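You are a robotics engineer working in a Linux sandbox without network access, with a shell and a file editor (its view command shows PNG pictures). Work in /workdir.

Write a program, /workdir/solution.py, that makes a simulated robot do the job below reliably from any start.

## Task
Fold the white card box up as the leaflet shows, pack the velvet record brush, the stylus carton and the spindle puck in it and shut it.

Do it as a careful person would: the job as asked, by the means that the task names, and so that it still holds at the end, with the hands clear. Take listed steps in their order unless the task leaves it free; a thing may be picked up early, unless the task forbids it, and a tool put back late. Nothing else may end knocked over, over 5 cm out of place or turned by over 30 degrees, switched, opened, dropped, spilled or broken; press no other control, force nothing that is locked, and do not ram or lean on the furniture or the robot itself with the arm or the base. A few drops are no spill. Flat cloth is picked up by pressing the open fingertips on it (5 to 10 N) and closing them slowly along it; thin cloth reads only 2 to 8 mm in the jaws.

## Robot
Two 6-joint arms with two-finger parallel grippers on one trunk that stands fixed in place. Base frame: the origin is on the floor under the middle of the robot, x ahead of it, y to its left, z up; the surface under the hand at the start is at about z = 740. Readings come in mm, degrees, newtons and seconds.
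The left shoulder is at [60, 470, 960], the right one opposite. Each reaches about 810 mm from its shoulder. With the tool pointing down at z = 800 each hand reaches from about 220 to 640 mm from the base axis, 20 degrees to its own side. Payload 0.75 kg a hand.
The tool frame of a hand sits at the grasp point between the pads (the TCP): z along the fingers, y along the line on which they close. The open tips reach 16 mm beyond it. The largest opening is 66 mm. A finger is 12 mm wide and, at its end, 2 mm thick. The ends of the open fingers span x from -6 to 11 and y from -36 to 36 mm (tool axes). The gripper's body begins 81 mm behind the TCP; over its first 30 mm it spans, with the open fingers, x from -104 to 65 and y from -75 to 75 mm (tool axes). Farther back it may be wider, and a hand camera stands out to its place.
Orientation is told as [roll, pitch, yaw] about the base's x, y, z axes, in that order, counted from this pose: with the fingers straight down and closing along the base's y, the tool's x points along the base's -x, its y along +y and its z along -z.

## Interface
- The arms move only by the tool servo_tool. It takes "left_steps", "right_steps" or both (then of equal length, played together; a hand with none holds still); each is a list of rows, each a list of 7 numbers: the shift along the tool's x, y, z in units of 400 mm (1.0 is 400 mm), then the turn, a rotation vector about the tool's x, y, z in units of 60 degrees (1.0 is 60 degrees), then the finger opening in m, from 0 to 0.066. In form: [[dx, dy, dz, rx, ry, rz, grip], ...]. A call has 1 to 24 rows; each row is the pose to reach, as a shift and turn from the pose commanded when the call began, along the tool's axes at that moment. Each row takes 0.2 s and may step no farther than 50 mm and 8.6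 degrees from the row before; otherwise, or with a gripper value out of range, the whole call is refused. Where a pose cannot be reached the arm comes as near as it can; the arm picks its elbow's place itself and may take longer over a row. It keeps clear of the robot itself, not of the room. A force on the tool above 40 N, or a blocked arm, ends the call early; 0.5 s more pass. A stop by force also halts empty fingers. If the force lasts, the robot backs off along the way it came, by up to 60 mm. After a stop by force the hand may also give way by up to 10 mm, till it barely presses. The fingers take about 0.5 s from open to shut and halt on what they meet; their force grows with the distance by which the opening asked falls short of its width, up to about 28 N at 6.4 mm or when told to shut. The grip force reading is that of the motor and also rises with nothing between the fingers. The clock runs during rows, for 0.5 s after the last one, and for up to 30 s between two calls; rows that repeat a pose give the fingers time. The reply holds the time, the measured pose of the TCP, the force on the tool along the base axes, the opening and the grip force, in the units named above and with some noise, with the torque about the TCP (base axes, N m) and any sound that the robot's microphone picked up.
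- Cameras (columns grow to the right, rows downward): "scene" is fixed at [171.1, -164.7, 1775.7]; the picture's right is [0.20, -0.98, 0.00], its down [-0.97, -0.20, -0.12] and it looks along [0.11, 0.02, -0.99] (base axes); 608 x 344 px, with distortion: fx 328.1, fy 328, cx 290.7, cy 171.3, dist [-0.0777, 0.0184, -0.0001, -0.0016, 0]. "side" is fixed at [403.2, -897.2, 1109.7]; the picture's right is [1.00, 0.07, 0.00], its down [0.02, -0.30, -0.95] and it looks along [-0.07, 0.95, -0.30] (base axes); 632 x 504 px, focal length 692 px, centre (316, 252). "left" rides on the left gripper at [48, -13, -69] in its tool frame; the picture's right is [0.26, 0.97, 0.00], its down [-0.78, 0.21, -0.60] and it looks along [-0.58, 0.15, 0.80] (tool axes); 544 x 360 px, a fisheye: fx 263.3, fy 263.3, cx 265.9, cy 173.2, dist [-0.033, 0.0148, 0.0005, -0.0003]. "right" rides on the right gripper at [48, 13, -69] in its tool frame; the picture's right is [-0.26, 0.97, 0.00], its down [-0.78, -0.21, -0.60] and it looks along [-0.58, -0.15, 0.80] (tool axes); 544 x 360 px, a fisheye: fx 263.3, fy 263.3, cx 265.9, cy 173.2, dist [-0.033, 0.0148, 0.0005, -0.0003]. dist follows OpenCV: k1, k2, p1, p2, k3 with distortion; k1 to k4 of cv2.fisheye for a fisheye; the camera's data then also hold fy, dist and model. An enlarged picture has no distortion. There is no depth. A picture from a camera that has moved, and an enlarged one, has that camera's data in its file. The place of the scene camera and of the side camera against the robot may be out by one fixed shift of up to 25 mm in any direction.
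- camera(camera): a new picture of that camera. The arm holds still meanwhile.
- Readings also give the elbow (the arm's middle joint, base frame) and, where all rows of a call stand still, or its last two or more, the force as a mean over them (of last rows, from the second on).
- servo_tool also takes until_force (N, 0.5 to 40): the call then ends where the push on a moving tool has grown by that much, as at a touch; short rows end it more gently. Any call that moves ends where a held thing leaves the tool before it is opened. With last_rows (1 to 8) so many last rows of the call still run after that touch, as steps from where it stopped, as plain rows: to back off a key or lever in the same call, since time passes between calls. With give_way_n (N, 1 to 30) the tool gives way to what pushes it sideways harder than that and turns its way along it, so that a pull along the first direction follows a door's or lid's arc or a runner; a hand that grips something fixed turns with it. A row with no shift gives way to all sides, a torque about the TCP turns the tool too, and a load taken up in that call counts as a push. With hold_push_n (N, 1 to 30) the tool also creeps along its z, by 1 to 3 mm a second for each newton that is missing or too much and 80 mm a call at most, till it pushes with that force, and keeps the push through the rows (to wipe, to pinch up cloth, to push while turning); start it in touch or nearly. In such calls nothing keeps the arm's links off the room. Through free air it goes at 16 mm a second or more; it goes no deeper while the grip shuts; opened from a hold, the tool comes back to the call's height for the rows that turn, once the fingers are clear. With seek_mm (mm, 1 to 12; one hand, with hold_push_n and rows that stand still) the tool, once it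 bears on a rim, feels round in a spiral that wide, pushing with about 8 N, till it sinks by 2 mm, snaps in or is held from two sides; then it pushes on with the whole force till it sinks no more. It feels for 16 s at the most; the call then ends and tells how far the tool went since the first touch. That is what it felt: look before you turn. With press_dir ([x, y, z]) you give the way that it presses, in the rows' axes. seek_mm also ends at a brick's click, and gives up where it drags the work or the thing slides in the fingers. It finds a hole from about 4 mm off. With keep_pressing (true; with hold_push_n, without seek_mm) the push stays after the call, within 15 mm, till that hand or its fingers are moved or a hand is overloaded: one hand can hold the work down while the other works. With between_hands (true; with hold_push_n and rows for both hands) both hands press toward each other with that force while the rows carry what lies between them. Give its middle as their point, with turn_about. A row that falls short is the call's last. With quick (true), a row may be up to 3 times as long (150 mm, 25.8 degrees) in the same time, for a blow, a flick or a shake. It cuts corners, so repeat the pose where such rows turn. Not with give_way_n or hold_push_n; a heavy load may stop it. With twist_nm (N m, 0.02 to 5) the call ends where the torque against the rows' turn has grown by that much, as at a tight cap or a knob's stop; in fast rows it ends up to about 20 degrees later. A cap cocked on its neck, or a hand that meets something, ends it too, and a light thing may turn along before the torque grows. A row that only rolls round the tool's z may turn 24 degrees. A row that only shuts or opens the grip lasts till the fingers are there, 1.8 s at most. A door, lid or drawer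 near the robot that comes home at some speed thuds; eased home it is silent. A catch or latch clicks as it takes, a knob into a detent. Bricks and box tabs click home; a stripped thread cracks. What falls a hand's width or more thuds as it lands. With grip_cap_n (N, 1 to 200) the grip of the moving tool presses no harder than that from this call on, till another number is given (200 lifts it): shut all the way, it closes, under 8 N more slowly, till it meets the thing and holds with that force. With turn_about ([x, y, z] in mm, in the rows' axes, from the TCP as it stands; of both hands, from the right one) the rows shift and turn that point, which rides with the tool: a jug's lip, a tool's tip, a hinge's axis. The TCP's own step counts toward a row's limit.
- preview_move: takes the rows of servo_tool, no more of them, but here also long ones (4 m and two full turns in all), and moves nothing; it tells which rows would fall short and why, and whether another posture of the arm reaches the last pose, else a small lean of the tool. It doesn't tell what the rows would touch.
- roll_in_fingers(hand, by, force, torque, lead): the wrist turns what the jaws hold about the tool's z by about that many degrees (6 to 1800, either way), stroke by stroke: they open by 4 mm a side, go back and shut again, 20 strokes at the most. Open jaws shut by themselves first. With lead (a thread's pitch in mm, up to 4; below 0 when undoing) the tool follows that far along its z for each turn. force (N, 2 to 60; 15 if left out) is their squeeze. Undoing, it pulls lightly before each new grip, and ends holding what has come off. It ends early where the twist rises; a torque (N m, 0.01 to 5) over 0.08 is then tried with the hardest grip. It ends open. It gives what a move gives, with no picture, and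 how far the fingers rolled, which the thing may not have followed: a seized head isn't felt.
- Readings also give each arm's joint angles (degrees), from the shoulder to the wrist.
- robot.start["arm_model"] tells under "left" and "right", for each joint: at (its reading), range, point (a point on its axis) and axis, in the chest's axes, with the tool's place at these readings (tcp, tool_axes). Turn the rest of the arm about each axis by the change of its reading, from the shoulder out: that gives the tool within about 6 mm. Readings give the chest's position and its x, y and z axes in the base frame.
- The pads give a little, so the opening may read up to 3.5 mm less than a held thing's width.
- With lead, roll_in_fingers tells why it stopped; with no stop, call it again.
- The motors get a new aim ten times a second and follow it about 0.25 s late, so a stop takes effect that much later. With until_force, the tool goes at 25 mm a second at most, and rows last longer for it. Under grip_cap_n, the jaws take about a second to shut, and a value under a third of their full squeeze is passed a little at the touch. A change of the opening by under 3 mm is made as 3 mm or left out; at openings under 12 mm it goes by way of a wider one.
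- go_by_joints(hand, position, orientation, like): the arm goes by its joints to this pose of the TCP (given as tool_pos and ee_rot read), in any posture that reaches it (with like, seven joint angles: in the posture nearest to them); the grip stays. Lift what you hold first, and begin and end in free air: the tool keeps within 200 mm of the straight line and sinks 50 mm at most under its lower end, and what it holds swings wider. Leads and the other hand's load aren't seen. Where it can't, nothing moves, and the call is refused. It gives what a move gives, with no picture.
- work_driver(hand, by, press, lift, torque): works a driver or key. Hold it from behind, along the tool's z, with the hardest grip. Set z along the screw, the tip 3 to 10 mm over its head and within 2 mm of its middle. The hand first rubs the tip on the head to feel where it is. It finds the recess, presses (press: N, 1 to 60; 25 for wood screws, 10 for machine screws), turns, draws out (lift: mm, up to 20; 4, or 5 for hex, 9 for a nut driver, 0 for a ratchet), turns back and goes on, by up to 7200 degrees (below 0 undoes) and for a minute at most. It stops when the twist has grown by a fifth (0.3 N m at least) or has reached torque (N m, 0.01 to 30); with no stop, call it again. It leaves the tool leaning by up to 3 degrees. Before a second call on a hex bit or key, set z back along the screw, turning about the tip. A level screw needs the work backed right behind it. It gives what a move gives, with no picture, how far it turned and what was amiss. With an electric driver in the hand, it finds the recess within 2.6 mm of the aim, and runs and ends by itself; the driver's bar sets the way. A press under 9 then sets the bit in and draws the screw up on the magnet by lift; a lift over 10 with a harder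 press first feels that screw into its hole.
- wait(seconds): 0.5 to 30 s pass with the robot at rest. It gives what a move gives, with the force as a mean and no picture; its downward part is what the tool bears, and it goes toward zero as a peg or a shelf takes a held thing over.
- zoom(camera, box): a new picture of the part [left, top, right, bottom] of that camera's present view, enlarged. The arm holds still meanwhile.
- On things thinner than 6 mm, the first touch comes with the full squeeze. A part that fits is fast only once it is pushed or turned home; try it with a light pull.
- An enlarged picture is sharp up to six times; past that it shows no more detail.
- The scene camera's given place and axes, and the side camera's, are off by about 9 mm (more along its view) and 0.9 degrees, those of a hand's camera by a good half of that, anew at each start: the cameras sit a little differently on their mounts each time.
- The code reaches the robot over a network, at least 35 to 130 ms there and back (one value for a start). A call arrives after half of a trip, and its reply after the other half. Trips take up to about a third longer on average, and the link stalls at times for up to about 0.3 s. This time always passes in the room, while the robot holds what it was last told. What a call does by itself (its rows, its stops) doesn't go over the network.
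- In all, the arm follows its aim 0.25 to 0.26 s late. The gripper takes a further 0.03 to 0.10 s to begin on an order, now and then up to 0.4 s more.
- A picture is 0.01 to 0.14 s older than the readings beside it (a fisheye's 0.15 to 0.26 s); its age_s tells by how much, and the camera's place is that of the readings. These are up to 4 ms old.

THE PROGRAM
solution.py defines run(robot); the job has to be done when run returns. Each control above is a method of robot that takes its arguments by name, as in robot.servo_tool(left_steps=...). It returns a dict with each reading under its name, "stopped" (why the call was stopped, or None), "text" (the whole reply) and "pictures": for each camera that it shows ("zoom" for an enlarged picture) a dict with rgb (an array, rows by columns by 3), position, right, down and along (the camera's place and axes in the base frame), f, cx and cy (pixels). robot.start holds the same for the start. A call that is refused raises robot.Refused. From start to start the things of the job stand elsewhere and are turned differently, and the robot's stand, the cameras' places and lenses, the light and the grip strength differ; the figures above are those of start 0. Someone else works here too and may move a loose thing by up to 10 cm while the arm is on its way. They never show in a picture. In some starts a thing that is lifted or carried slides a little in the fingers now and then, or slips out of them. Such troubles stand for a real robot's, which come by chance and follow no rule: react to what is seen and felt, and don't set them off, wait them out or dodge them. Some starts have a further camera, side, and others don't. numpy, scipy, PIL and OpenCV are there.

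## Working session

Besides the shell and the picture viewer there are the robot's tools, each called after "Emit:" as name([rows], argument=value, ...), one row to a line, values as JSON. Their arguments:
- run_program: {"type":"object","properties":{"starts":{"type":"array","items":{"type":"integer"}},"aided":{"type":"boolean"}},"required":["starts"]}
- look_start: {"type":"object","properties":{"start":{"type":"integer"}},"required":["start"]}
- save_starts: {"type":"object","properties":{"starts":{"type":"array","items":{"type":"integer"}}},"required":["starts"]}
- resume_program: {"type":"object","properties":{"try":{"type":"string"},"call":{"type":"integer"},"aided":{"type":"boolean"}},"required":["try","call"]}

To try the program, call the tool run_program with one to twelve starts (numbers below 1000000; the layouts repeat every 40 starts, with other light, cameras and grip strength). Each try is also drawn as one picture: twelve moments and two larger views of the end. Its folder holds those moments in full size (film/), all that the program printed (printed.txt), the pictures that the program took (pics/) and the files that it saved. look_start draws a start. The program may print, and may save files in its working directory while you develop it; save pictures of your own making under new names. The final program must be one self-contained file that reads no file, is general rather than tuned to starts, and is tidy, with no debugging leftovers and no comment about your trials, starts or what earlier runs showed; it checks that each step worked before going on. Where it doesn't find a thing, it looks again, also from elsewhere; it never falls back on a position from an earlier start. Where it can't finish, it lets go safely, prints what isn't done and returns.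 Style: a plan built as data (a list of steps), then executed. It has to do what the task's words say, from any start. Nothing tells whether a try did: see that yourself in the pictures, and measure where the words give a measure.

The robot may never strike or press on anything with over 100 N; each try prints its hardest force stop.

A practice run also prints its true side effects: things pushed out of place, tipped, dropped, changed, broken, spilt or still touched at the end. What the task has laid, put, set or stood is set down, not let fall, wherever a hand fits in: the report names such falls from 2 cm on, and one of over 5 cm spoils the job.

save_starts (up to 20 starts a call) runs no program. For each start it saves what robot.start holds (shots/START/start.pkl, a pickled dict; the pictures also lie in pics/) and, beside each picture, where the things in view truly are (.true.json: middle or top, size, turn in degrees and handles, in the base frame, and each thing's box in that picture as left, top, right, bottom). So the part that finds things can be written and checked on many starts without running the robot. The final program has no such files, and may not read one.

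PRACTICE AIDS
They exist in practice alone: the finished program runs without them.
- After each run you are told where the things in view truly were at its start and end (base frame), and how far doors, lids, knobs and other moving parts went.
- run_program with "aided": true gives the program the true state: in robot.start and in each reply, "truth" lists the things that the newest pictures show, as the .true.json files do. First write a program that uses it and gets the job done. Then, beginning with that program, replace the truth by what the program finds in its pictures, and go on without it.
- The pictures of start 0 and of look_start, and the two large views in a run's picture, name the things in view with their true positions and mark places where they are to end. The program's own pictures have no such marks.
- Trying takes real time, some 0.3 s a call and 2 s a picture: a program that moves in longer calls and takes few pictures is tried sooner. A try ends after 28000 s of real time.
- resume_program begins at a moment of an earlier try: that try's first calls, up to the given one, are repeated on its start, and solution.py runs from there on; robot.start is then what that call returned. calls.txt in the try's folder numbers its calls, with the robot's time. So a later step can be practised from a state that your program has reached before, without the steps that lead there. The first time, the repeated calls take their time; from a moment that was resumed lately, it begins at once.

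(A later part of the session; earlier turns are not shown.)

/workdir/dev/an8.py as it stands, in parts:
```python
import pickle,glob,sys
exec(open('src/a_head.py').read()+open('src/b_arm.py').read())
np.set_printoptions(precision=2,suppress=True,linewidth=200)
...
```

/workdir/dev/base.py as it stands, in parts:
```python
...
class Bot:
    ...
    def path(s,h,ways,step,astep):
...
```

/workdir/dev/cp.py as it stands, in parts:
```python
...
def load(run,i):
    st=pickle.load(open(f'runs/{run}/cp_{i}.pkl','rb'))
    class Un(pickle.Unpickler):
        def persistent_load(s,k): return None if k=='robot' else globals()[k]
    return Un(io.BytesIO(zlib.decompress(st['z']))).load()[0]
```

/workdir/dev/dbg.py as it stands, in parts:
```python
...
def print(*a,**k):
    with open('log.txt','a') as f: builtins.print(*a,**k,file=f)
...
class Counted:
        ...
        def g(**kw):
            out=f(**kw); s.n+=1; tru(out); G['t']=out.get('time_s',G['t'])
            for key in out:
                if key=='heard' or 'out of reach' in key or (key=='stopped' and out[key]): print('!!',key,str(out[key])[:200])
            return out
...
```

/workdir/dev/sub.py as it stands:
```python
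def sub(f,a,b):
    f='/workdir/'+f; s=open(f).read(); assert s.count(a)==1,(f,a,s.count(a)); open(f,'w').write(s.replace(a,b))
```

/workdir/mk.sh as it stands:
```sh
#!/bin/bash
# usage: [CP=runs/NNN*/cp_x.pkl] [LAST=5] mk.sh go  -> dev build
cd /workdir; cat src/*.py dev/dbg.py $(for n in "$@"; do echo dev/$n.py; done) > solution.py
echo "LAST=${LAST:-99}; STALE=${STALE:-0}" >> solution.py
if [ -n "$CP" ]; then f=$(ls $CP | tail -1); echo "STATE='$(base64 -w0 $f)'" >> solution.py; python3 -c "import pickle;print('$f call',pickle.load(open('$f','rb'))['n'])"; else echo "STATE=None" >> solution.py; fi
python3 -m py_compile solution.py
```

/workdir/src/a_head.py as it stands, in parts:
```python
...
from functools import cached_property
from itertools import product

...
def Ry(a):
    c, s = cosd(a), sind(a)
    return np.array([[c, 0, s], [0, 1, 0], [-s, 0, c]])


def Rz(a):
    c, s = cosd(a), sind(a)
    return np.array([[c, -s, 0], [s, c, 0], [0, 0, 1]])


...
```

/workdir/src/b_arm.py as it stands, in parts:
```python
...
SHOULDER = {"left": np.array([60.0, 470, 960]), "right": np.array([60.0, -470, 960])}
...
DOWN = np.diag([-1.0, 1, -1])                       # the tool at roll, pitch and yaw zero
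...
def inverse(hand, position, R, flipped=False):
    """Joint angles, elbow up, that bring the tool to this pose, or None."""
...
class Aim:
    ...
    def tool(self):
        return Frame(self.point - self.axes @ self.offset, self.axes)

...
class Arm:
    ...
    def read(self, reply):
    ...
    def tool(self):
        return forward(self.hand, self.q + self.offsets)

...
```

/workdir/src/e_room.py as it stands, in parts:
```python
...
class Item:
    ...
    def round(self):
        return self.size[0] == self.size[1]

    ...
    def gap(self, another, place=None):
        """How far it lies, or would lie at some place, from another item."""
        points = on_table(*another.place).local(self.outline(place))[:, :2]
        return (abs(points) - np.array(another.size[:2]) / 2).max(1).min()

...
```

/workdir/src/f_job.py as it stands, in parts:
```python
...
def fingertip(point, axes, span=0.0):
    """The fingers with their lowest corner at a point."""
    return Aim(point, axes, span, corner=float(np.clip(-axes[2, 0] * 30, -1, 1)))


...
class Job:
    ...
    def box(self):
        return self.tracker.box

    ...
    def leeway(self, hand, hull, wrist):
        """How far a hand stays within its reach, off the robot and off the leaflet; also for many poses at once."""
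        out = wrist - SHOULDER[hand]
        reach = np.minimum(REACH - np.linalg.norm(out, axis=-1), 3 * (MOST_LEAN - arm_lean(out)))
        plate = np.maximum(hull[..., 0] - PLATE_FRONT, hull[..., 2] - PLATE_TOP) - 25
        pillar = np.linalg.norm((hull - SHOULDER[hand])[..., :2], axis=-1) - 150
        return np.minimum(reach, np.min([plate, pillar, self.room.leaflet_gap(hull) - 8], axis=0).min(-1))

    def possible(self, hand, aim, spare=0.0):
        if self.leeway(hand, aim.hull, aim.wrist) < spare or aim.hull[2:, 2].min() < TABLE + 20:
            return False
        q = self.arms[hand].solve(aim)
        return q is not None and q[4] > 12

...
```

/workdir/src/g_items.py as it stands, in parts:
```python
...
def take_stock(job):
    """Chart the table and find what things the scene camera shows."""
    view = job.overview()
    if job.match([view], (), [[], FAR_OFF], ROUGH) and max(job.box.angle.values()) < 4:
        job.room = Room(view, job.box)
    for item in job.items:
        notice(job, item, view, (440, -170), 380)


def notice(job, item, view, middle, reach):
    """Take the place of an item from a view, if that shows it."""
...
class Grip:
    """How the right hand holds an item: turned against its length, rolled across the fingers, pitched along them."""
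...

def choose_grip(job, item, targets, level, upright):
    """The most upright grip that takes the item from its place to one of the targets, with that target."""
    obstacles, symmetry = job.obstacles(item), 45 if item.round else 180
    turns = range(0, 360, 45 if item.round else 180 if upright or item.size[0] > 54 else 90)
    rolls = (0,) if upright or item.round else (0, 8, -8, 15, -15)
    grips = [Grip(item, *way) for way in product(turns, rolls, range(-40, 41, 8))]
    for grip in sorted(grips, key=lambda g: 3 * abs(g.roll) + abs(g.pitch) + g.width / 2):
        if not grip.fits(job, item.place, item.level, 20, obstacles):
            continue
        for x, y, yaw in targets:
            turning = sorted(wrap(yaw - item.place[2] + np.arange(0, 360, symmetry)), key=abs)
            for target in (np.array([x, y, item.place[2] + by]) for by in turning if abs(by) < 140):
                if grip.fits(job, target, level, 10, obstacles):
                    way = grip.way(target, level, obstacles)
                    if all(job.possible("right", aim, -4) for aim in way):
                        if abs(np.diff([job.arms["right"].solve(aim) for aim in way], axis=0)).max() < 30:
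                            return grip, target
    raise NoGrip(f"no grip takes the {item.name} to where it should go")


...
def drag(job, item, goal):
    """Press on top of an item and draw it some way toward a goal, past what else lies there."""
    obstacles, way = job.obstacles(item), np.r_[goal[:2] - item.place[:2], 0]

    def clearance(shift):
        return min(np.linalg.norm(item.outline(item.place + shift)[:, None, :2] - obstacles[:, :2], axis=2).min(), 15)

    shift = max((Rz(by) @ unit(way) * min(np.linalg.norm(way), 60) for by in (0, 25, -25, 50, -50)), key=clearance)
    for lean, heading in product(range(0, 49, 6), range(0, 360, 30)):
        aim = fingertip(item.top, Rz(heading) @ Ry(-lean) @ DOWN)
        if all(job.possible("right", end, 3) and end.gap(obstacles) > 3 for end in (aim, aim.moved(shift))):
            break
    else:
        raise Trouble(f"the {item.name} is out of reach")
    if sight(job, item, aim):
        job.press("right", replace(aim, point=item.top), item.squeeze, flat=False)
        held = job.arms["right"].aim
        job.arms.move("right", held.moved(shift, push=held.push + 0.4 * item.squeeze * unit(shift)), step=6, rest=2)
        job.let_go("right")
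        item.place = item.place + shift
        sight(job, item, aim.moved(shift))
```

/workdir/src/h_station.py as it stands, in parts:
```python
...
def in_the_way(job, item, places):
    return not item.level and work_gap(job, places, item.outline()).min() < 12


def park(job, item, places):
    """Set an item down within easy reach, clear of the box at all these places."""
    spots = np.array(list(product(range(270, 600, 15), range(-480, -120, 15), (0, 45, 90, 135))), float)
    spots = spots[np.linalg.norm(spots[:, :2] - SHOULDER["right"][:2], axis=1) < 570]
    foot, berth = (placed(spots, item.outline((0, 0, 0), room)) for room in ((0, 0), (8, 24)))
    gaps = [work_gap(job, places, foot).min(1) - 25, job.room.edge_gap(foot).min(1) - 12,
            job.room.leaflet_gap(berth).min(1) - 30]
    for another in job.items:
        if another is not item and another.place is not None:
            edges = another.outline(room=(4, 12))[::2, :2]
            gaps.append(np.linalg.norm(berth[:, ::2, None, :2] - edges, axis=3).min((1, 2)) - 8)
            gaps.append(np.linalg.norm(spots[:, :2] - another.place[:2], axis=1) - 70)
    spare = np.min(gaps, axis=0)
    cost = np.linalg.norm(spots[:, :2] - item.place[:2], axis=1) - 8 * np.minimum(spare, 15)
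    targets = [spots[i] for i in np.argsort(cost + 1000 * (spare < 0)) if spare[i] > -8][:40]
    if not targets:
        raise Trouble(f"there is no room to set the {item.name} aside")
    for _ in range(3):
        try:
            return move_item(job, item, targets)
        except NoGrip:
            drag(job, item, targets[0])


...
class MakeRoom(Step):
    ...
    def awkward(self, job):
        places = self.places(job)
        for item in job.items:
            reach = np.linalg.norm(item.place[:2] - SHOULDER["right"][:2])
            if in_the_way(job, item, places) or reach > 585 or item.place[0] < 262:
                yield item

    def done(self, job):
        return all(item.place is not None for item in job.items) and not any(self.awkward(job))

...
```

```bash
cd /workdir && cat dev/t26.py dev/t11.py dev/cp.py dev/dbg.py dev/go.py
```

```text
exec(open('dev/cp.py').read())
job=load('089_start49',15); it=job.items[0]; it.place=np.array([222.9,-428.4,-81.2]); print(job.room.near,job.room.right)
for lean in range(0,49,6):
    o=[]
    for h in range(0,360,30):
        a=fingertip(it.top, Rz(h) @ Ry(-lean) @ DOWN); q=job.arms['right'].solve(a)
        o.append(f"{job.leeway('right',a.hull,a.wrist):4.0f}{' ' if q is not None else 'x'}")
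    print(lean,*o)
exec(open('dev/t10.py').read().split("if __name__")[0])
class Stop(Exception): pass
def fake_move(job,item,targets,level=0.0):
    try:
        g,t=choose_grip(job,item,targets,level,level>0); print('   ',item.name.split()[-1],item.place.round(),f'd={np.linalg.norm(item.place[:2]-SHOULDER["right"][:2]):.0f}',(g.turned,g.roll,g.pitch),'->',t.round()); item.place=t
    except Trouble as e: print('    FAIL',item.name,item.place,len(targets)); raise
def sight(job,item,aim): print('    drag aim',aim.point,aim.axes[:,2]); item.place=item.place+sys._getframe(1).f_locals['shift']; return False
move_item=fake_move
for s in map(int,sys.argv[1:] or range(20)):
    job,L=mkjob(s); print(s,job.box.place.round(),'near',job.room.near,'right',job.room.right)
    for it in job.items: t=L[it.name]; it.place=np.array([*t['centre'][:2],t['yaw']],float)
    m=MakeRoom()
    for it in sorted(m.awkward(job),key=lambda i:i.place[1]): park(job,it,m.places(job))
# load a checkpoint offline: job=load('089_start49',15)
exec(open('dev/off.py').read())
import io,zlib
def load(run,i):
    st=pickle.load(open(f'runs/{run}/cp_{i}.pkl','rb'))
    class Un(pickle.Unpickler):
        def persistent_load(s,k): return None if k=='robot' else globals()[k]
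    return Un(io.BytesIO(zlib.decompress(st['z']))).load()[0]

# ======== DEV ========
import builtins, pickle, json, time, io, sys, base64, zlib
np.set_printoptions(precision=1,suppress=True,linewidth=200)
def print(*a,**k):
    with open('log.txt','a') as f: builtins.print(*a,**k,file=f)
SHORT={'right side':'RS','left side':'LS','right front ear':'RFE','left front ear':'LFE','right back ear':'RBE','left back ear':'LBE','front wall':'FW','wall top':'WT','inner wall':'IW','back wall':'BW','lid':'LID','right lid wing':'RW','left lid wing':'LW','lid flap':'FL'}
LONG={'RW':'right wing','LW':'left wing','FL':'flap',**{v:k for k,v in SHORT.items() if v not in('RW','LW','FL')}}
ABBR={v:k for k,v in LONG.items()}
TRUTH={}; SHOWN={}; G=dict(job=None,t=0,rec=[],keep=True)
def tru(r):
    for t in r.get('truth',[]):
        n=t['name'].replace('white card box ','')
        if n in SHORT: TRUTH[SHORT[n]]=t['now']
        elif n=='white card box': TRUTH['box']=tuple(int(v) for v in (*t['centre'],t['yaw'],t['tilt']))
        elif 'centre' in t: TRUTH[n.split()[-1]]=tuple(int(v) for v in (*t['centre'],t['yaw'],t['tilt']))
def news():
    new={k:v for k,v in TRUTH.items() if (max(abs(np.subtract(v,SHOWN.get(k,0)))[:3])>1 if isinstance(v,tuple) else abs(v-SHOWN.get(k,0))>.9)}
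    SHOWN.update(new); return ' '.join(f'{k}={v}'.replace(' ','') for k,v in new.items())
def caller():
    f=sys._getframe(2); o=[]
    while f and f.f_code.co_name not in('run','carry_out'):
        if f.f_code.co_name not in('play','move','move_both','fly','stay','g','w','<listcomp>','dev_play','split_play'): o.append(f'{f.f_code.co_name}:{f.f_lineno}')
        f=f.f_back
    return '<'.join(o[:2])
class Counted:
    def __init__(s,robot,n=0): s.r=robot; s.n=n; s.start=robot.start; s.Refused=robot.Refused
    def __getattr__(s,k):
        if k in('r','n'): raise AttributeError(k)
        f=getattr(s.r,k)
        def g(**kw):
            out=f(**kw); s.n+=1; tru(out); G['t']=out.get('time_s',G['t'])
            for key in out:
                if key=='heard' or 'out of reach' in key or (key=='stopped' and out[key]): print('!!',key,str(out[key])[:200])
            return out
        return g
_play=Arms.play
def dev_play(s,paths,*a,**k):
    try: _play(s,paths,*a,**k)
    finally:
        F=G['job'].box.frame
        for h in paths:
            m=s[h]; n=m.now(m.aim); print(f"  {s.robot.n} {caller()} {h[0]}",F.local(n.point),'e',F.axes.T@(n.point-m.aim.point),'F',(F.axes.T@m.force).round().astype(int),f'o{m.opening}/{m.squeeze}',news())
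Arms.play=dev_play
_match=Job.match
def dev_match(s,views,ranges,searches,*a):
    if G['keep']: G['rec'].append(dict(n=s.robot.n,state=s.tracker.state.copy(),doubt=s.tracker.doubt.copy(),views=[(v.camera,v.lens,v.q) for v in views],behind=[v.behind_arms.astype(bool) if v.camera=='scene' else None for v in views],args=(ranges,searches,*a),truth=dict(TRUTH)))
    ok=_match(s,views,ranges,searches,*a); b=s.box; T=s.tracker
    o=f"* {s.robot.n} {caller()} {'+'.join(v.camera[0] for v in views)} {'ok' if ok else 'FAIL'} {G['fit']} at {b.place}"
    if 'box' in TRUTH: o+=f" d{b.place-np.array(TRUTH['box'])[[0,1,3]]}"
    for n in CREASES:
        t=TRUTH.get(ABBR[n],b.angle[n])
        if any(n in g for g in ranges) or abs(t-b.angle[n])>2: o+=f" {ABBR[n]}={b.angle[n]:.0f}({t-b.angle[n]:+.0f}~{T.spread(n)[0]:.1f})"
    print(o); return ok
Job.match=dev_match
_fit=Tracker.fit
def dev_fit(s,*a):
    p,ok=_fit(s,*a); G['fit']=f'{ok.sum()}/{len(ok)}'; return p,ok
Tracker.fit=dev_fit
class Pk(pickle.Pickler):
    def persistent_id(s,o):
        if isinstance(o,Counted): return 'robot'
        n=getattr(o,'__name__',None)
        if isinstance(n,str) and globals().get(n) is o: return n
def checkpoint(job,name):
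    b=io.BytesIO(); room=job.room
    if room: room.chart.rgb=room.chart.points=room.chart.pale=room.chart.seen=None; room.gap=room.gap.round()
    Pk(b).dump((job,dict(TRUTH))); open(f'cp_{name}.pkl','wb').write(pickle.dumps(dict(n=job.robot.n,z=zlib.compress(b.getvalue()))))
def start(robot):
    tru(robot.start)
    if STATE is None: job=Job(Counted(robot))
    else:
        st=pickle.loads(base64.b64decode(STATE)); r=Counted(robot,st['n'])
        class Un(pickle.Unpickler):
            def persistent_load(s,k): return r if k=='robot' else globals()[k]
        job,t=Un(io.BytesIO(zlib.decompress(st['z']))).load(); TRUTH.update(t); tru(robot.start); news()
    G['job']=job; return job
_notice=notice
def notice(job,item,view,*a):
    ok=_notice(job,item,view,*a); t=TRUTH.get(item.name.split()[-1]); p=item.place
    print(f"+ {job.robot.n} {caller()} {view.camera[0]} {item.name.split()[-1]}",(p,item.level,t and np.r_[p[:2]-t[:2],wrap(p[2]-t[3],180)]) if ok else 'not seen'); return ok
_best=best_station
_slide=slide
def slide(job,target): print('> slide',job.box.place,'->',target); _slide(job,target)
_cg=choose_grip
def choose_grip(*a):
    t=time.time(); g,tg=_cg(*a); print('> grip',g.item.name,g.turned,g.roll,g.pitch,g.item.place,'->',tg,f'{time.time()-t:.1f}s'); return g,tg
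def dump(): pickle.dump(G['rec'],open('rec.pkl','wb'))
import traceback
def run(robot):
    job=start(robot); first=G.get('first',0)
    try:
        if STATE is None: job.recover()
        elif STALE:
            job.arms.take(robot.start); job.robot.n=STALE
            for m in job.arms.arm.values(): m.aim=m.now(); m.halted(); m.rebase()
            job.recover(); job.look_again(PLAN[job.next].ranges)
        for i,step in enumerate(PLAN):
            if i<getattr(job,'next',0): continue
            if i>LAST: break
            print(f'#### {i} {step.title} call {job.robot.n} t={G["t"]}')
            ok=carry_out(job,step)
            if not ok: print('#### FAILED',i); break
            job.next=i+1; checkpoint(job,str(i))
        else:
            job.recover(); job.go_home(); job.arms.wait(5); job.shoot('scene'); print('#### ALL DONE',news(),TRUTH)
    except Exception: print(traceback.format_exc()[-1500:])
    finally: dump()
```

```bash
cd /workdir && python3 dev/t26.py; cat > dev/t28.py <<'E'
exec(open('dev/cp.py').read())
job=load('089_start49',15); it=job.items[0]; it.place=np.array([222.9,-428.4,-81.2])
for lean,h in ((48,180),(48,210),(42,180),(54,180),(48,150),(48,195)):
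    a=fingertip(it.top, Rz(h) @ Ry(-lean) @ DOWN); print(lean,h,a.axes[:,2].round(2),inverse('right',a.tool.origin,a.axes), job.leeway('right',a.hull,a.wrist))
E
python3 dev/t28.py; grep -n "grip\|brush" runs/089_start49/log.txt | tail -30 | cut -c1-220
```

```text
207.0 -501.0
0  -51   -51   -45   -59   -60   -62  -114  -113   -59   -60   -58   -46 
6  -54   -54   -47   -60   -59   -62  -103  -103   -60   -59   -60   -48 
12  -61   -61   -53   -62   -55   -60   -86x  -86   -58   -56   -62   -52 
18  -67   -68   -61   -62   -50   -54   -68x  -68x  -53   -51   -63   -60 
24  -73   -73x  -69   -62   -45   -45   -49x  -50x  -45   -46   -63   -68 
30  -77x  -77x  -76   -60   -39   -37   -35x  -36x  -36   -40   -62   -75 
36  -81x  -81x  -82x  -62   -32   -27   -20x  -21x  -27   -34   -62   -82x
42  -83x  -83x  -87   -62x  -25   -15x   -5x   -5x  -16   -33   -63x  -87 
48  -85x  -85x  -92   -61x  -18    -3x   11x   10x  -11   -41   -63x  -92 
48 180 [-0.74  0.   -0.67] [   7.45   30.7   126.41    5.86   70.74 -176.94] 10.869771239859773
48 210 [-0.64 -0.37 -0.67] [ 21.85  30.66 126.52  -6.41  70.64 176.66] 10.170847911801133
42 180 [-0.67  0.   -0.74] [   7.85   26.35  130.49    5.79   65.01 -176.6 ] -4.665322304595492
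54 180 [-0.81  0.   -0.59] [   7.12   35.07  122.44    5.92   76.35 -177.21] 14.959495366547088
48 150 [-0.64  0.37 -0.67] [  -6.92   29.05  131.08   18.51   66.61 -171.65] -3.2510356711168242
48 195 [-0.72 -0.19 -0.67] [ 14.65  30.9  125.86  -0.28  71.24 179.85] 14.331882572154313
539:  617 move_item:1531<park:1626 r [-115.5 -351.7   12.7] e [-1.8 -2.2 -2.9] F [ 0 -1 -7] o30.2/9.4 brush=(273,-348,758,90,0)
540:  618 set_down:1515<move_item:1536 r [-115.3 -350.1   12.1] e [-1.7 -0.6 -1.5] F [-3 -3  4] o30.2/9.4 brush=(273,-346,758,90,0)
541:  619 set_down:1516<move_item:1536 r [-114.2 -349.4    4.8] e [-0.6  0.1  0.1] F [-1  0  5] o30.2/9.3 brush=(274,-345,750,90,0)
545:+ 623 sight:1433<set_down:1521 r brush (array([ 270.5, -343.5,  -90. ]), np.float64(0.0), array([-3.5,  1.5,  0. ]))
550:> grip velvet record brush 0 -8 0 [ 270.5 -343.5  -90. ] -> [ 270. -345.  -90.] 0.0s
552:+ 633 sight:1433<pick_up:1496 r brush (array([ 270.5, -344. ,  -90. ]), np.float64(0.0), array([-3.5,  1. ,  0. ]))
556:  637 move_item:1531<park:1626 r [-113.  -351.    15.6] e [ 0.4 -1.4 -0. ] F [ 2  2 -7] o30.2/7.8 brush=(275,-346,760,90,0)
557:  638 set_down:1515<move_item:1536 r [-114.2 -351.9   12.2] e [-0.8 -2.3 -1.4] F [-2 -2  5] o30.2/8.1 brush=(274,-347,757,90,0)
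558:  639 set_down:1516<move_item:1536 r [-114.5 -351.2    4.2] e [-1.1 -1.6 -0.4] F [-2 -2 10] o30.2/8.4 brush=(273,-347,750,90,0)
562:+ 643 sight:1433<set_down:1521 r brush (array([ 270. , -344.5,  -90. ]), np.float64(0.0), array([-3. ,  1.5,  0. ]))
567:> grip velvet record brush 0 -8 0 [ 270.  -344.5  -90. ] -> [ 270. -345.  -90.] 0.0s
569:+ 653 sight:1433<pick_up:1496 r brush (array([ 269.5, -345. ,  -90. ]), np.float64(0.0), array([-3.5,  1. ,  0. ]))
573:  657 move_item:1531<park:1626 r [-116.  -351.6   13.9] e [-2.8 -2.  -1.7] F [-3  0 -9] o30.2/7.7 brush=(272,-348,758,90,1)
574:  658 set_down:1515<move_item:1536 r [-113.3 -350.9   12.8] e [-0.  -1.3 -0.8] F [-2 -2  4] o30.2/8.2 brush=(274,-348,757,89,0)
575:  659 set_down:1516<move_item:1536 r [-113.  -350.5    4.6] e [ 0.3 -0.9 -0. ] F [-2 -3  9] o30.2/8.0 brush=(275,-348,750,89,0)
579:+ 663 sight:1433<set_down:1521 r brush (array([ 271.5, -346. ,  -90. ]), np.float64(0.0), array([-3.5,  2. ,  1. ]))
584:> grip velvet record brush 0 -8 0 [ 271.5 -346.   -90. ] -> [ 270. -345.  -90.] 0.0s
586:+ 673 sight:1433<pick_up:1496 r brush (array([ 271.7, -346.5,  -91.2]), np.float64(0.0), array([-3.3,  1.5, -0.2]))
590:  677 move_item:1531<park:1626 r [-112.8 -349.1   32.4] e [ 0.9  0.3 -0.2] F [ 2  1 -7] o30.2/8.0 brush=(275,-346,777,90,0)
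591:  678 set_down:1515<move_item:1536 r [-113.8 -348.2   14.1] e [-0.   1.2  0.5] F [2 0 4] o30.2/8.2 brush=(274,-345,759,90,0)
592:  679 set_down:1516<move_item:1536 r [-114. -348.    6.] e [-0.2  1.4  1.4] F [3 0 5] o30.2/7.8 brush=(274,-345,750,90,0)
596:+ 683 sight:1433<set_down:1521 r brush (array([ 271. , -343.5,  -90. ]), np.float64(0.0), array([-3. ,  1.5,  0. ]))
601:> grip velvet record brush 0 -8 0 [ 271.  -343.5  -90. ] -> [ 270. -345.  -90.] 0.0s
603:+ 693 sight:1433<pick_up:1496 r brush (array([ 271.5, -343.5,  -90. ]), np.float64(0.0), array([-2.5,  1.5,  0. ]))
604:  694 travel:1243<pick_up:1501 r [-112.1 -347.8   29. ] e [-0.4  0.1  0. ] F [0 1 5] o50.0/0.1 brush=(226,-428,750,99,0)
607:While trying to pack the velvet record brush: the fingers have missed the velvet record brush
612:> grip velvet record brush 0 -8 0 [ 271.5 -343.5  -90. ] -> [ 270. -345.  -90.] 0.0s
614:+ 706 sight:1433<pick_up:1496 r brush not seen
615:+ 706 sight:1433<pick_up:1496 r brush (array([ 222.9, -428.4,  -81.2]), np.float64(0.0), array([-3.1, -0.4, -0.2]))
616:While trying to pack the velvet record brush: the velvet record brush is out of reach
```

```bash
cd /workdir && python3 - <<'E'
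import sys; sys.path.insert(0,'dev')
from sub import sub
sub('src/g_items.py','''def choose_grip(job, item, targets, level, upright):
    """The most upright grip that takes the item from its place to one of the targets, with that target."""
    obstacles, symmetry = job.obstacles(item), 45 if item.round else 180
    turns = range(0, 360, 45 if item.round else 180 if upright or item.size[0] > 54 else 90)
    rolls = (0,) if upright or item.round else (0, 8, -8, 15, -15)
    grips = [Grip(item, *way) for way in product(turns, rolls, range(-40, 41, 8))]
    for grip in sorted(grips, key=lambda g: 3 * abs(g.roll) + abs(g.pitch) + g.width / 2):
        if not''','''def grips(item, upright):
    """The ways to hold an item, the best first; upright: only those with which the hand fits into the box."""
    turns = range(0, 360, 45 if item.round else 180 if upright or item.size[0] > 54 else 90)
    rolls = (0,) if upright or item.round else (0, 8, -8, 15, -15)
    ways = [Grip(item, *way) for way in product(turns, rolls, range(-40, 41, 8))]
    return sorted(ways, key=lambda grip: 3 * abs(grip.roll) + abs(grip.pitch) + grip.width / 2)


def handy(job, item, place):
    """Whether the item, lying at this place, can easily be taken for packing."""
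    return any(abs(grip.pitch) <= 16 and job.possible("right", grip.aim(place, 0, 20), 5) for grip in grips(item, True))


def choose_grip(job, item, targets, level, upright):
    """The best grip that takes the item from its place to one of the targets, with that target."""
    obstacles, symmetry = job.obstacles(item), 45 if item.round else 180
    for grip in grips(item, upright):
        if not''')
sub('src/g_items.py','''    for lean, heading in product(range(0, 49, 6), range(0, 360, 30)):
        aim = fingertip(item.top, Rz(heading) @ Ry(-lean) @ DOWN)
''','''    for lean, side, heading in product(range(0, 61, 6), (0, 90, -90, 45, -45), range(0, 360, 15)):
        aim = fingertip(item.top, Rz(heading) @ Ry(-lean) @ Rz(side) @ DOWN)
''')
sub('src/h_station.py','''    spots = spots[np.linalg.norm(spots[:, :2] - SHOULDER["right"][:2], axis=1) < 570]
''','''    moves = np.linalg.norm(spots[:, :2] - item.place[:2], axis=1)
    reach = np.linalg.norm(spots[:, :2] - SHOULDER["right"][:2], axis=1)
''')
sub('src/h_station.py','''    cost = np.linalg.norm(spots[:, :2] - item.place[:2], axis=1) - 8 * np.minimum(spare, 15)
    targets = [spots[i] for i in np.argsort(cost + 1000 * (spare < 0)) if spare[i] > -8][:40]
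''','''    cost = moves + 1.5 * (np.maximum(350 - spots[:, 0], 0) + np.maximum(reach - 480, 0)) - 8 * np.minimum(spare, 15)
    ranked = (spots[i] for i in np.argsort(cost + 1000 * (spare < 0)) if spare[i] > -8 and moves[i] > 20)
    targets = list(islice((spot for spot in ranked if handy(job, item, spot)), 40))
''')
sub('src/h_station.py','''        for item in job.items:
            reach = np.linalg.norm(item.place[:2] - SHOULDER["right"][:2])
            if in_the_way(job, item, places) or reach > 585 or item.place[0] < 262:
                yield item
''','''        return [item for item in job.items if in_the_way(job, item, places) or not handy(job, item, item.place)]
''')
sub('src/h_station.py','and not any(self.awkward(job))','and not self.awkward(job)')
sub('src/a_head.py','from itertools import product','from itertools import islice, product')
E
cat dev/t10.py | head -40; time python3 dev/t11.py
```

```text
exec(open('dev/off.py').read()); sys.path.insert(0,'dev'); from lay import layout
def mkjob(s):
    class R: start=pickle.load(open(f'shots/{s}/start.pkl','rb'))
    job=Job(R); T=job.tracker; v=View('scene',R.start['pictures']['scene']); L=layout(s); b=L['white card box']
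    T.expect('place',[*b['centre'][:2],b['yaw']],(1,1,.5)); T.fit([v],(20,12,7,4,3,3)); T.aim_view(v); job.room=Room(v,T.box); job.room.near=min(job.room.near,240); job.room.right=min(job.room.right,-355)
    return job,L
if __name__=='__main__':
  for s in range(20):
    job,L=mkjob(s); o=f"{s} lf{L.get('box leaflet',{}).get('centre')}"
    for i,st in enumerate(PLAN):
        if i in(4,5,6,7,8,9,11,12,13,14,15):
            p,m=best_station(job,st); o+=f" {i}:{int(p[0])},{int(p[1])},{int(p[2])}={m:.0f}"
            if i>5 and abs(p-last).max()<1: o=o[:o.rindex(' ')]+f' ={m:.0f}'
            last=p
    print(o)
0 [299. -28.   4.] near 204.0 right -468.0
    carton [ 414. -326.  -95.] d=382 (0, 0, 0) -> [ 420. -375.  -90.]
1 [450. 249.  34.] near 231.0 right -357.0
    puck [ 405. -223.  -91.] d=424 (0, 0, 0) -> [ 510. -285.  -90.]
    brush [ 427.  -64. -132.] d=547 (180, 0, 0) -> [ 300. -285.  -90.]
    carton [568. -51. -41.] d=659 (90, 0, -24) -> [ 570. -210.  -90.]
2 [474. 157.  -9.] near 240 right -355
    carton [ 426. -140.   38.] d=493 (0, 0, 0) -> [ 510. -270.   90.]
    brush [ 285.  -23. -102.] d=500 (0, 0, 0) -> [ 555. -210. -135.]
3 [373. 128.  -5.] near 240 right -355
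    carton [ 514. -223.  130.] d=517 (0, 0, 0) -> [ 510. -270.   90.]
    puck [ 343. -191. -122.] d=397 (0, 0, 0) -> [ 300. -270.  -90.]
    brush [ 611. -111.   70.] d=658 (0, 0, -32) -> [ 585. -195.   45.]
4 [373.  34. -31.] near 201.0 right -504.0
    puck [ 348. -243.  -25.] d=367 (0, 0, 0) -> [ 405. -345.  -45.]
5 [405.  69. -21.] near 234.0 right -441.0
    carton [ 493. -256.  -10.] d=483 (0, 0, 0) -> [ 510. -270.  -90.]
    puck [ 437. -193.  -76.] d=468 (0, 0, 0) -> [ 435. -345.  -90.]
    FAIL velvet record brush [603. -36. 124.] 40
    drag aim [603. -36. 760.] [ 0.51  0.29 -0.81]
    FAIL velvet record brush [591.55 -94.9  124.  ] 40
    drag aim [591.55 -94.9  760.  ] [ 0.27  0.15 -0.95]
    brush [ 580. -154.  124.] d=609 (0, -8, 0) -> [ 540. -360.    0.]
6 [373. 138.  21.] near 240 right -355
    brush [ 451. -194.   78.] d=479 (0, 0, 0) -> [ 540. -270.   45.]
    carton [ 275. -112.   50.] d=418 (0, 0, 0) -> [ 300. -285.   90.]
    FAIL spindle puck [217.  30. 154.] 40
    drag aim [217.  30. 757.] [-0.21  0.   -0.98]
    puck [226. -29. 154.] d=471 (0, 0, -24) -> [ 585. -195.   90.]
7 [316. 110.  12.] near 207.0 right -355
    carton [ 337. -185.  -73.] d=397 (0, 0, 0) -> [ 300. -270.  -90.]
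    brush [ 561. -133.  -33.] d=604 (180, 0, 16) -> [ 540. -255. -135.]
8 [343.  69.   3.] near 201.0 right -453.0
    carton [ 437. -241.   93.] d=441 (0, 0, 0) -> [ 510. -330.  180.]
    puck [ 465. -150.   19.] d=516 (0, 0, 0) -> [ 525. -240.    0.]
9 [270.  11.  -1.] near 204.0 right -501.0
    brush [ 241. -269.  113.] d=270 (180, -15, 0) -> [ 450. -360.   90.]
    carton [ 418. -183.  -77.] d=459 (0, 0, 0) -> [ 510. -270.  -90.]
10 [359. -11.  42.] near 207.0 right -504.0
    brush [ 295. -237.   29.] d=331 (0, 0, 0) -> [ 300. -300.   90.]
11 [419. 193.  18.] near 240 right -355
    carton [ 443. -251. -100.] d=441 (0, 0, 0) -> [ 510. -300.  -90.]
    brush [ 451. -108.  -24.] d=533 (0, 0, 0) -> [ 585. -210. -135.]
    puck [327. -74. -29.] d=478 (0, 0, 0) -> [ 300. -270.  -45.]
12 [309. 153. -18.] near 207.0 right -355
    carton [ 310. -146.  -72.] d=409 (0, 0, 0) -> [ 300. -270.  -90.]
    puck [459. -60.   5.] d=572 (0, 0, 0) -> [ 510. -270.    0.]
    brush [485.   9.  16.] d=640 (0, 0, -24) -> [ 585. -195.    0.]
13 [264. 130. -29.] near 204.0 right -399.0
    brush [ 351. -274.   14.] d=351 (0, 0, 0) -> [ 360. -330.    0.]
    carton [ 291. -150.   78.] d=395 (0, 0, 0) -> [ 270. -255.    0.]
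    puck [ 468.  -55. -162.] d=582 (0, 0, 0) -> [ 510. -255. -180.]
14 [478. 121. -16.] near 240 right -355
    puck [ 391. -295. -156.] d=374 (45, 0, 0) -> [ 510. -300. -135.]
    carton [ 346. -117.   26.] d=454 (0, 0, 0) -> [ 300. -270.   90.]
15 [410. 167. -19.] near 240 right -355
    brush [ 597. -169.  117.] d=616 (0, -8, 0) -> [ 540. -255.   45.]
    carton [402. -95. -61.] d=508 (0, 0, 0) -> [ 300. -270.  -90.]
    puck [516. -56.   7.] d=616 (0, 0, -16) -> [ 585. -315.    0.]
16 [343. 198.  35.] near 240 right -355
    carton [ 531. -200.   46.] d=543 (0, 0, 0) -> [ 510. -270.   90.]
    brush [474. -53. -70.] d=588 (0, 0, 0) -> [ 300. -285.  -90.]
    puck [236. -46. 121.] d=459 (45, 0, -16) -> [ 570. -210.   45.]
17 [339. 106.  -7.] near 195.0 right -432.0
    brush [ 490. -305.  158.] d=461 (0, 0, 0) -> [ 510. -300.   90.]
    puck [ 228. -286.   19.] d=249 (135, 0, -24) -> [ 345. -345.    0.]
    carton [ 272. -148. -107.] d=386 (90, 0, 8) -> [ 285. -270. -180.]
18 [325. 135.  30.] near 207.0 right -355
    brush [ 458. -178. -114.] d=494 (0, 0, 0) -> [ 510. -285.  -90.]
    puck [ 260. -153. -174.] d=375 (0, 0, -16) -> [ 285. -255. -180.]
    carton [475. -79. -38.] d=570 (0, 0, 0) -> [ 570. -210.   45.]
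19 [303.  38.  -5.] near 204.0 right -504.0
    brush [ 336. -278.   55.] d=336 (0, 0, 0) -> [ 360. -345.    0.]
    puck [ 436. -215.  -76.] d=454 (0, 0, 0) -> [ 510. -270.  -90.]
    carton [ 619. -214.  -76.] d=615 (90, 0, -16) -> [ 525. -360.  -90.]
real	0m53.286s
user	1m2.995s
sys	0m1.465s
```

```bash
cd /workdir && python3 - <<'E'
import sys; sys.path.insert(0,'dev')
from sub import sub
sub('src/g_items.py','''def handy(job, item, place):''','''def handy(job, item, place, spare):''')
sub('src/g_items.py','''grip.aim(place, 0, 20), 5) for''','''grip.aim(place, 0, 20), spare) for''')
sub('src/h_station.py','handy(job, item, spot))','handy(job, item, spot, 10))')
sub('src/h_station.py','handy(job, item, item.place)]','handy(job, item, item.place, 3)]')
E
cat > dev/t29.py <<'E'
exec(open('dev/cp.py').read())
import time
job=load('089_start49',15); it=job.items[0]; job.items[1].place=job.items[2].place=None; job.room.gap[:]=300
class Done(Exception): pass
def sight(job,item,aim): raise Done(aim)
print('    ',*[f'{y:5d}' for y in range(-560,-100,45)])
for x in (205,220,240,265,300,560,620,680,720,760):
    o=[]
    for y in range(-560,-100,45):
        it.place=np.array([x,y,80.]); t=time.time()
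        try: drag(job,it,np.array([420,-330,0.]))
        except Done as d: o.append(f'{np.degrees(np.arccos(-d.args[0].axes[2,2])):5.0f}')
        except Trouble: o.append('    -')
    print(f'{x:4d}',*o,f'{time.time()-t:.1f}s')
E
python3 dev/t29.py
```

```text
      -560  -515  -470  -425  -380  -335  -290  -245  -200  -155  -110
 205     -     -     -     -     -     -     -     -     -     -     - 0.1s
 220    24    36    36    36    24    12     6     6     6     6     6 0.0s
 240    18    24    30    24    18     6     6     6     6     6     6 0.0s
 265     6     6    12     6     6     6     6     6     6     6     6 0.0s
 300     0     0     0     0     0     0     0     0     0     0     0 0.0s
 560     0     0     0     0     0     0     0     0     0     0    12 0.0s
 620     0     0     0     0     0     0     0     6    12    18    24 0.0s
 680    12    12    12    12    12    18    18    24    30    36     - 0.1s
 720    24    24    24    24    24    30    30    36     -     -     - 0.1s
 760    42    36    36    36    42     -     -     -     -     -     - 0.1s
```

```bash
cd /workdir && cp -r src bak/src_090 && STALE=706 CP='runs/089_start49/cp_15.pkl' ./mk.sh go; tail -5 runs/089_start49/calls.txt; grep -n "^70[4-8]\b" runs/089_start49/calls.txt | cut -c1-200
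```

```text
runs/089_start49/cp_15.pkl call 606
702 1583.6 s camera
703 1583.7 s camera
704 1590.2 s servo_tool
705 1595.0 s servo_tool
706 1595.0 s camera
704:704 1590.2 s servo_tool
705:705 1595.0 s servo_tool
706:706 1595.0 s camera
```

Emit:
resume_program(try="089_start49", call=706, aided=true)

```text
start 49: the program ran to its end; ended at 1879 s after 140 calls; force stops 0; side effects: none; picture: runs/091_start49/film.png
truly, at the start (base frame, mm): white card box middle [270.0, 11.0, 741.0], turned -1.0 degrees; velvet record brush middle [241.0, -269.0, 750.0], turned 113.0 degrees; white card box inside top [270.0, 13.0, 743.0], turned -1.0 degrees; stylus carton middle [418.0, -182.0, 749.0], turned -77.0 degrees; spindle puck middle [356.0, -360.0, 748.0], turned -156.0 degrees; white card box right side middle [383.0, 10.0, 741.0], turned to -0.0 degrees (shut 90.0, open 0.0); white card box right back ear middle [384.0, 117.0, 741.0], turned to 0.0 degrees (shut 90.0, open 0.0); white card box right front ear middle [381.0, -98.0, 741.0], turned to -0.0 degrees (shut 90.0, open 0.0); white card box back wall middle [271.0, 120.0, 741.0], turned to -0.0 degrees (shut 90.0, open 0.0); white card box front wall middle [268.0, -97.0, 741.0], turned to -0.0 degrees (shut 90.0, open 0.0); white card box wall top middle [268.0, -127.0, 741.0], turned to -0.0 degrees (shut 90.0, open 0.0); white card box inner wall middle [267.0, -156.0, 741.0], turned to -0.0 degrees (shut 90.0, open 0.0); white card box left side middle [156.0, 13.0, 741.0], turned to -0.0 degrees (shut 90.0, open 0.0); white card box right lid wing middle [375.0, 225.0, 741.0], turned to 0.0 degrees (shut 90.0, open 0.0); white card box lid middle [272.0, 223.0, 741.0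], turned to 0.0 degrees (shut 90.0, open 0.0); white card box left back ear middle [158.0, 120.0, 741.0], turned to 0.0 degrees (shut 90.0, open 0.0)
truly, at the end (base frame, mm): white card box middle [404.0, -4.0, 741.0], turned -3.0 degrees; velvet record brush middle [383.0, 10.0, 753.0], turned 177.0 degrees; white card box inside top [404.0, -3.0, 743.0], turned -3.0 degrees; stylus carton middle [371.0, -36.0, 752.0], turned -93.0 degrees; spindle puck middle [431.0, -44.0, 751.0], turned -68.0 degrees; white card box wall top middle [400.0, -83.0, 795.0], turned to 86.4 degrees (shut 90.0, open 0.0); white card box left back ear middle [351.0, 77.0, 768.0], turned to 89.5 degrees (shut 90.0, open 0.0); white card box front wall middle [400.0, -86.0, 768.0], turned to 89.5 degrees (shut 90.0, open 0.0); white card box left front ear middle [343.0, -80.0, 768.0], turned to 89.6 degrees (shut 90.0, open 0.0); white card box back wall middle [408.0, 78.0, 768.0], turned to 87.6 degrees (shut 90.0, open 0.0); white card box inner wall middle [400.0, -79.0, 769.0], turned to 92.9 degrees (shut 90.0, open 0.0); white card box lid flap middle [401.0, -74.0, 773.0], turned to 87.4 degrees (shut 90.0, open 0.0); white card box right front ear middle [457.0, -86.0, 768.0], turned to 89.6 degrees (shut 90.0, open 0.0); white card box right back ear middle [465.0, 71.0, 768.0], turned to 89.5 degrees (shut 90.0, open 0.0)
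truly, parts that move: white card box right side turns from 90 (shut) to 0 (open) degrees: -0 at the start, -0 to 156.5 on the way, 90 at the end; white card box right back ear turns from 90 (shut) to 0 (open) degrees: 0 at the start, -66 to 167.3 on the way, 89.5 at the end; white card box right front ear turns from 90 (shut) to 0 (open) degrees: -0 at the start, -66.1 to 158 on the way, 89.6 at the end; white card box back wall turns from 90 (shut) to 0 (open) degrees: -0 at the start, -0.1 to 90.5 on the way, 87.6 at the end; white card box front wall turns from 90 (shut) to 0 (open) degrees: -0 at the start, -0.1 to 90.5 on the way, 89.5 at the end; white card box wall top turns from 90 (shut) to 0 (open) degrees: -0 at the start, -0.2 to 97.3 on the way, 86.4 at the end; white card box inner wall turns from 90 (shut) to 0 (open) degrees: -0 at the start, -0 to 110 on the way, 92.9 at the end; white card box left side turns from 90 (shut) to 0 (open) degrees: -0 at the start, -0 to 153.5 on the way, 90 at the end
```

```bash
cd /workdir && grep -v "travel:\|^  .*anchor" runs/091_start49/log.txt | cut -c1-200 | head -70
```

```text
  707 withdraw:1295<recover:1299 r [ -70.  -333.7  105.1] e [0.7 1.4 5.1] F [ 0  0 -8] o65.9/0.0 
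* 714 look:1185<look_again:1197 l+r ok 268/303 at [399.6  -1.1  -2.6] d[-2.4  0.9  0.4] WT=80(+6~0.2) IW=100(-7~0.2)
#### 16 pack the velvet record brush call 714 t=1609.8
* 716 look:1185<do:2238 l+r ok 269/301 at [399.5  -1.   -2.6] d[-2.5  1.   0.4] WT=80(+6~0.2) IW=100(-7~0.2)
> grip velvet record brush 0 -8 0 [ 272.  -346.5  -90. ] -> [ 345. -255.    0.] 0.0s
+ 719 sight:1433<pick_up:1506 r brush not seen
+ 719 sight:1433<pick_up:1506 r brush (array([ 222.8, -427.6,  -81. ]), np.float64(0.0), array([-3.2,  0.4, -0. ]))
+ 721 sight:1433<drag:1563 r brush (array([ 222.5, -426.7,  -80.7]), np.float64(0.0), array([-3.5,  1.3,  0.3]))
  723 settle:483<press:1267 r [-156.7 -433.3   26.7] e [0.5 0.  0.7] F [ 7  4 -8] o0.0/18.5 
  724 press:1268<drag:1564 r [-156.7 -434.1   20.9] e [ 0.5 -0.7  0.9] F [ 2  1 14] o0.0/19.1 
  725 drag:1566<park:1640 r [-126.  -384.7   20.7] e [-1.6 -1.2 -0.1] F [-8 -6 11] o0.0/18.9 brush=(256,-387,750,99,0)
  726 let_go:1279<drag:1567 r [-126.5 -384.8   45.3] e [-2.2 -1.2 -0.5] F [ 2  1 -7] o0.0/18.9 
+ 728 sight:1433<drag:1569 r brush (array([ 252.2, -385.8,  -80.9]), np.float64(0.0), array([-3.8,  1.2,  0.1]))
> grip velvet record brush 0 -15 0 [ 252.2 -385.8  -80.9] -> [ 345. -255.    0.] 0.0s
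+ 730 sight:1433<pick_up:1506 r brush (array([ 252.3, -385.7,  -80.8]), np.float64(0.0), array([-3.7,  1.3,  0.2]))
  732 pick_up:1513<move_item:1537 r [-129.6 -392.6    9.9] e [-0.2 -1.5 -0.2] F [0 1 5] o50.8/0.1 
  733 pick_up:1516<move_item:1537 r [-128.9 -391.6    6.8] e [ 0.5 -0.5 -0.7] F [1 0 6] o31.7/8.5 brush=(258,-387,750,99,0)
  734 move_item:1541<park:1638 r [ -43.2 -257.8   33.4] e [-0.4 -1.5 -1.2] F [-5 -7  2] o31.7/9.8 brush=(346,-257,776,180,1)
  735 set_down:1525<move_item:1546 r [ -41.6 -256.9   15.9] e [ 1.2 -0.6  0.4] F [2 2 4] o31.7/9.9 brush=(348,-256,759,-180,1)
  736 set_down:1526<move_item:1546 r [ -42.2 -257.3    7.5] e [ 0.6 -1.1  1. ] F [-1 -2  8] o31.3/8.9 brush=(347,-256,750,180,2)
  737 set_down:1528<move_item:1546 r [ -43.8 -258.4    8.6] e [-1.  -2.2 -0.3] F [-1 -1 -7] o41.4/0.1 
  738 set_down:1530<move_item:1546 r [ -43.1 -256.5   79. ] e [-0.3 -0.3 -1. ] F [ 0  0 -7] o41.4/0.1 
+ 740 sight:1433<set_down:1531 r brush (array([ 344.5, -256. ,    0. ]), np.float64(0.0), array([-2.5,  0. ,  0. ]))
  741 withdraw:1295<recover:1299 r [ -52.9 -204.1  100.9] e [1.1 0.5 0.9] F [ 1  3 -5] o65.9/0.0 
* 744 look:1185<look_again:1197 l+r ok 269/305 at [399.6  -1.1  -2.6] d[-2.4  0.9  0.4] WT=80(+6~0.2) IW=100(-7~0.2)
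* 746 look:1185<do:2238 l+r ok 265/303 at [399.5  -1.1  -2.6] d[-2.5  0.9  0.4] WT=80(+6~0.2) IW=100(-7~0.2)
> grip velvet record brush 0 0 0 [ 344.5 -256.     0. ] -> [382.3  15.7  -2.6] 0.0s
+ 748 sight:1433<pick_up:1506 r brush (array([ 345., -256.,    0.]), np.float64(0.0), array([-2.,  0.,  0.]))
  750 pick_up:1513<move_item:1537 r [ -42.5 -257.7    5.6] e [ 0.3 -0.6  0.6] F [2 1 5] o50.0/0.0 
  751 pick_up:1516<move_item:1537 r [ -42.9 -258.4    4.5] e [-0.  -1.2 -0.5] F [2 0 8] o29.5/9.3 brush=(347,-259,750,180,0)
  752 move_item:1541<do:2243 r [-18.8  17.3  71.5] e [-0.8  1.3  0.6] F [-11 -20  -1] o29.5/8.9 brush=(383,14,817,177,0)
* 753 move_item:1542<do:2243 l ok 82/85 at [400.3  -1.3  -2.3] d[-1.7  0.7  0.7] WT=80(+6~0.2) IW=100(-7~0.2)
  754 set_down:1525<move_item:1546 r [-20.6  16.   15.6] e [-1.9 -0.3 -0.4] F [-2 -4  2] o29.5/9.5 brush=(382,13,761,177,0)
  755 set_down:1526<move_item:1546 r [-21.3  14.9   7.3] e [-2.7 -1.4  0.3] F [ -8 -15   6] o29.5/9.3 brush=(381,12,753,177,0)
  756 set_down:1528<move_item:1546 r [-21.6  14.3   3.5] e [-3.  -2.  -4.5] F [ 7 12 -2] o40.3/0.2 
  757 set_down:1530<move_item:1546 r [-20.5  17.5  81.1] e [-1.8  1.2  1.1] F [ 0 -1 -6] o40.3/0.0 
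+ 759 sight:1433<set_down:1531 r brush (array([379.2,  13.1,  -2.7]), np.float64(3.0), array([-1.8,  1.1,  0.3]))
#### 17 pack the stylus carton call 759 t=1689.4
* 763 look:1185<do:2238 l+r ok 235/275 at [399.6  -1.1  -2.7] d[-2.4  0.9  0.3] WT=80(+6~0.2) IW=100(-7~0.2)
> grip stylus carton 0 0 0 [ 510.5 -300.5  -90. ] -> [367.9 -35.7 -92.7] 0.0s
+ 766 sight:1433<pick_up:1506 r carton (array([ 509.5, -300.5,  -90. ]), np.float64(0.0), array([-3.5,  0.5,  0. ]))
  768 pick_up:1513<move_item:1537 r [ 121.3 -294.9    3.6] e [-2.5 -1.  -1.4] F [-4 -2  3] o58.0/0.2 
  769 pick_up:1516<move_item:1537 r [ 122.2 -295.7    3. ] e [-1.5 -1.8 -2. ] F [-4 -2  4] o37.1/5.9 carton=(511,-300,749,-91,0)
  771 move_item:1541<do:2243 r [-32.1 -36.6  69.6] e [-2.1 -0.6 -1.3] F [ -8 -12   0] o37.1/5.2 carton=(369,-34,817,-93,1)
* 772 move_item:1542<do:2243 l ok 80/83 at [399.   -1.2  -2.9] d[-3.   0.8  0.1] WT=80(+6~0.2) IW=100(-7~0.2)
  773 set_down:1525<move_item:1546 r [-30.9 -36.3  16.4] e [-1.5 -0.3  0.4] F [1 2 3] o37.1/5.6 carton=(369,-34,763,-93,0)
  774 set_down:1526<move_item:1546 r [-31.1 -36.4   7.2] e [-1.8 -0.4  0.2] F [1 2 4] o37.1/6.1 carton=(369,-34,754,-93,0)
  775 set_down:1528<move_item:1546 r [-31.2 -37.4   7.1] e [-1.9 -1.4 -0.9] F [1 3 0] o48.2/0.0 carton=(369,-34,752,-93,0)
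  776 set_down:1530<move_item:1546 r [-31.2 -35.5  80.6] e [-1.8  0.5  0.6] F [ 0  2 -5] o48.2/0.0 
+ 778 sight:1433<set_down:1531 r carton (array([365.9, -34.1, -92.9]), np.float64(3.0), array([-3.1, -0.1,  0.1]))
#### 18 pack the spindle puck call 778 t=1731.7
* 782 look:1185<do:2238 l+r ok 235/274 at [399.6  -1.1  -2.7] d[-2.4  0.9  0.3] WT=80(+6~0.2) IW=100(-7~0.2)
> grip spindle puck 0 0 0 [ 359.  -358.5    0. ] -> [427.8 -38.5  87.3] 0.0s
+ 784 sight:1433<pick_up:1506 r puck (array([ 354. , -359.5,    0. ]), np.float64(0.0), array([ -2. ,   0.5, -24. ]))
  786 pick_up:1513<move_item:1537 r [ -29.9 -361.7    3. ] e [-1.3 -1.6 -2. ] F [-2 -2  4] o58.0/0.0 
  787 pick_up:1516<move_item:1537 r [ -29.1 -361.2    2.7] e [-0.5 -1.1 -2.3] F [1 0 4] o37.1/9.6 puck=(356,-363,749,-156,0)
  789 move_item:1541<do:2243 r [ 29.5 -35.1  69.9] e [-0.5  0.9 -1. ] F [-11 -16   0] o37.1/9.1 puck=(430,-41,816,-69,1)
* 790 move_item:1542<do:2243 l ok 82/83 at [399.1  -1.3  -2.8] d[-2.9  0.7  0.2] WT=80(+6~0.2) IW=100(-7~0.2)
  791 set_down:1525<move_item:1546 r [ 29.4 -35.4  13.8] e [-1.1  0.3 -2.2] F [2 1 3] o37.1/9.4 puck=(430,-41,760,-68,0)
  792 set_down:1526<move_item:1546 r [ 28.8 -36.4   5.7] e [-1.8 -0.6 -1.3] F [3 4 5] o37.1/9.3 puck=(429,-42,752,-68,0)
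  793 set_down:1528<move_item:1546 r [ 28.1 -36.4   5.7] e [-2.5 -0.6 -2.3] F [-4 -5 -1] o48.2/0.1 
  794 set_down:1530<move_item:1546 r [ 29.2 -35.5  80.2] e [-1.3  0.3  0.2] F [ 0  0 -6] o48.2/0.2 
+ 796 sight:1433<set_down:1531 r puck (array([427.6, -39.8,   0. ]), np.float64(3.0), array([-1.4,  2.2, 68. ]))
#### 19 shut the lid call 796 t=1767.8
* 800 look:1185<do:2281 l+r ok 239/274 at [399.5  -1.4  -2.7] d[-2.5  0.6  0.3] WT=80(+6~0.2) IW=100(-7~0.2)
* 803 look:1185<approach:1259 r+l ok 171/235 at [399.9  -0.7  -2.6] d[-2.1  1.3  0.4] WT=80(+6~0.2) IW=100(-7~0.2)
  805 press:1268<hold_down:1925 r [ -1.  -76.3  56.1] e [-1.  -0.3 -0.2] F [-7 -6 15] o16.6/3.7 
* 806 look:1185<bring_over:2297 l ok 87/88 at [400.4   0.5  -2.4] d[-2.6  1.5  0.6] WT=80(+6~0.2) IW=100(-7~0.2)
  808 bring_over:2305<do:2283 l [ -0.1 129.1  66.5] e [-0.1  0.3 -0.1] F [-3  1  3] o60.1/0.1 FW=90.5
  809 bring_over:2308<do:2283 l [ 0.1 46.1 82. ] e [ 0.1  1.8 -1.3] F [-7  6  3] o59.8/0.0 LID=52.8 BW=90.5
```

```bash
cd /workdir && CP='runs/089_start95/cp_3.pkl' ./mk.sh go
```

```text
runs/089_start95/cp_3.pkl call 106
```

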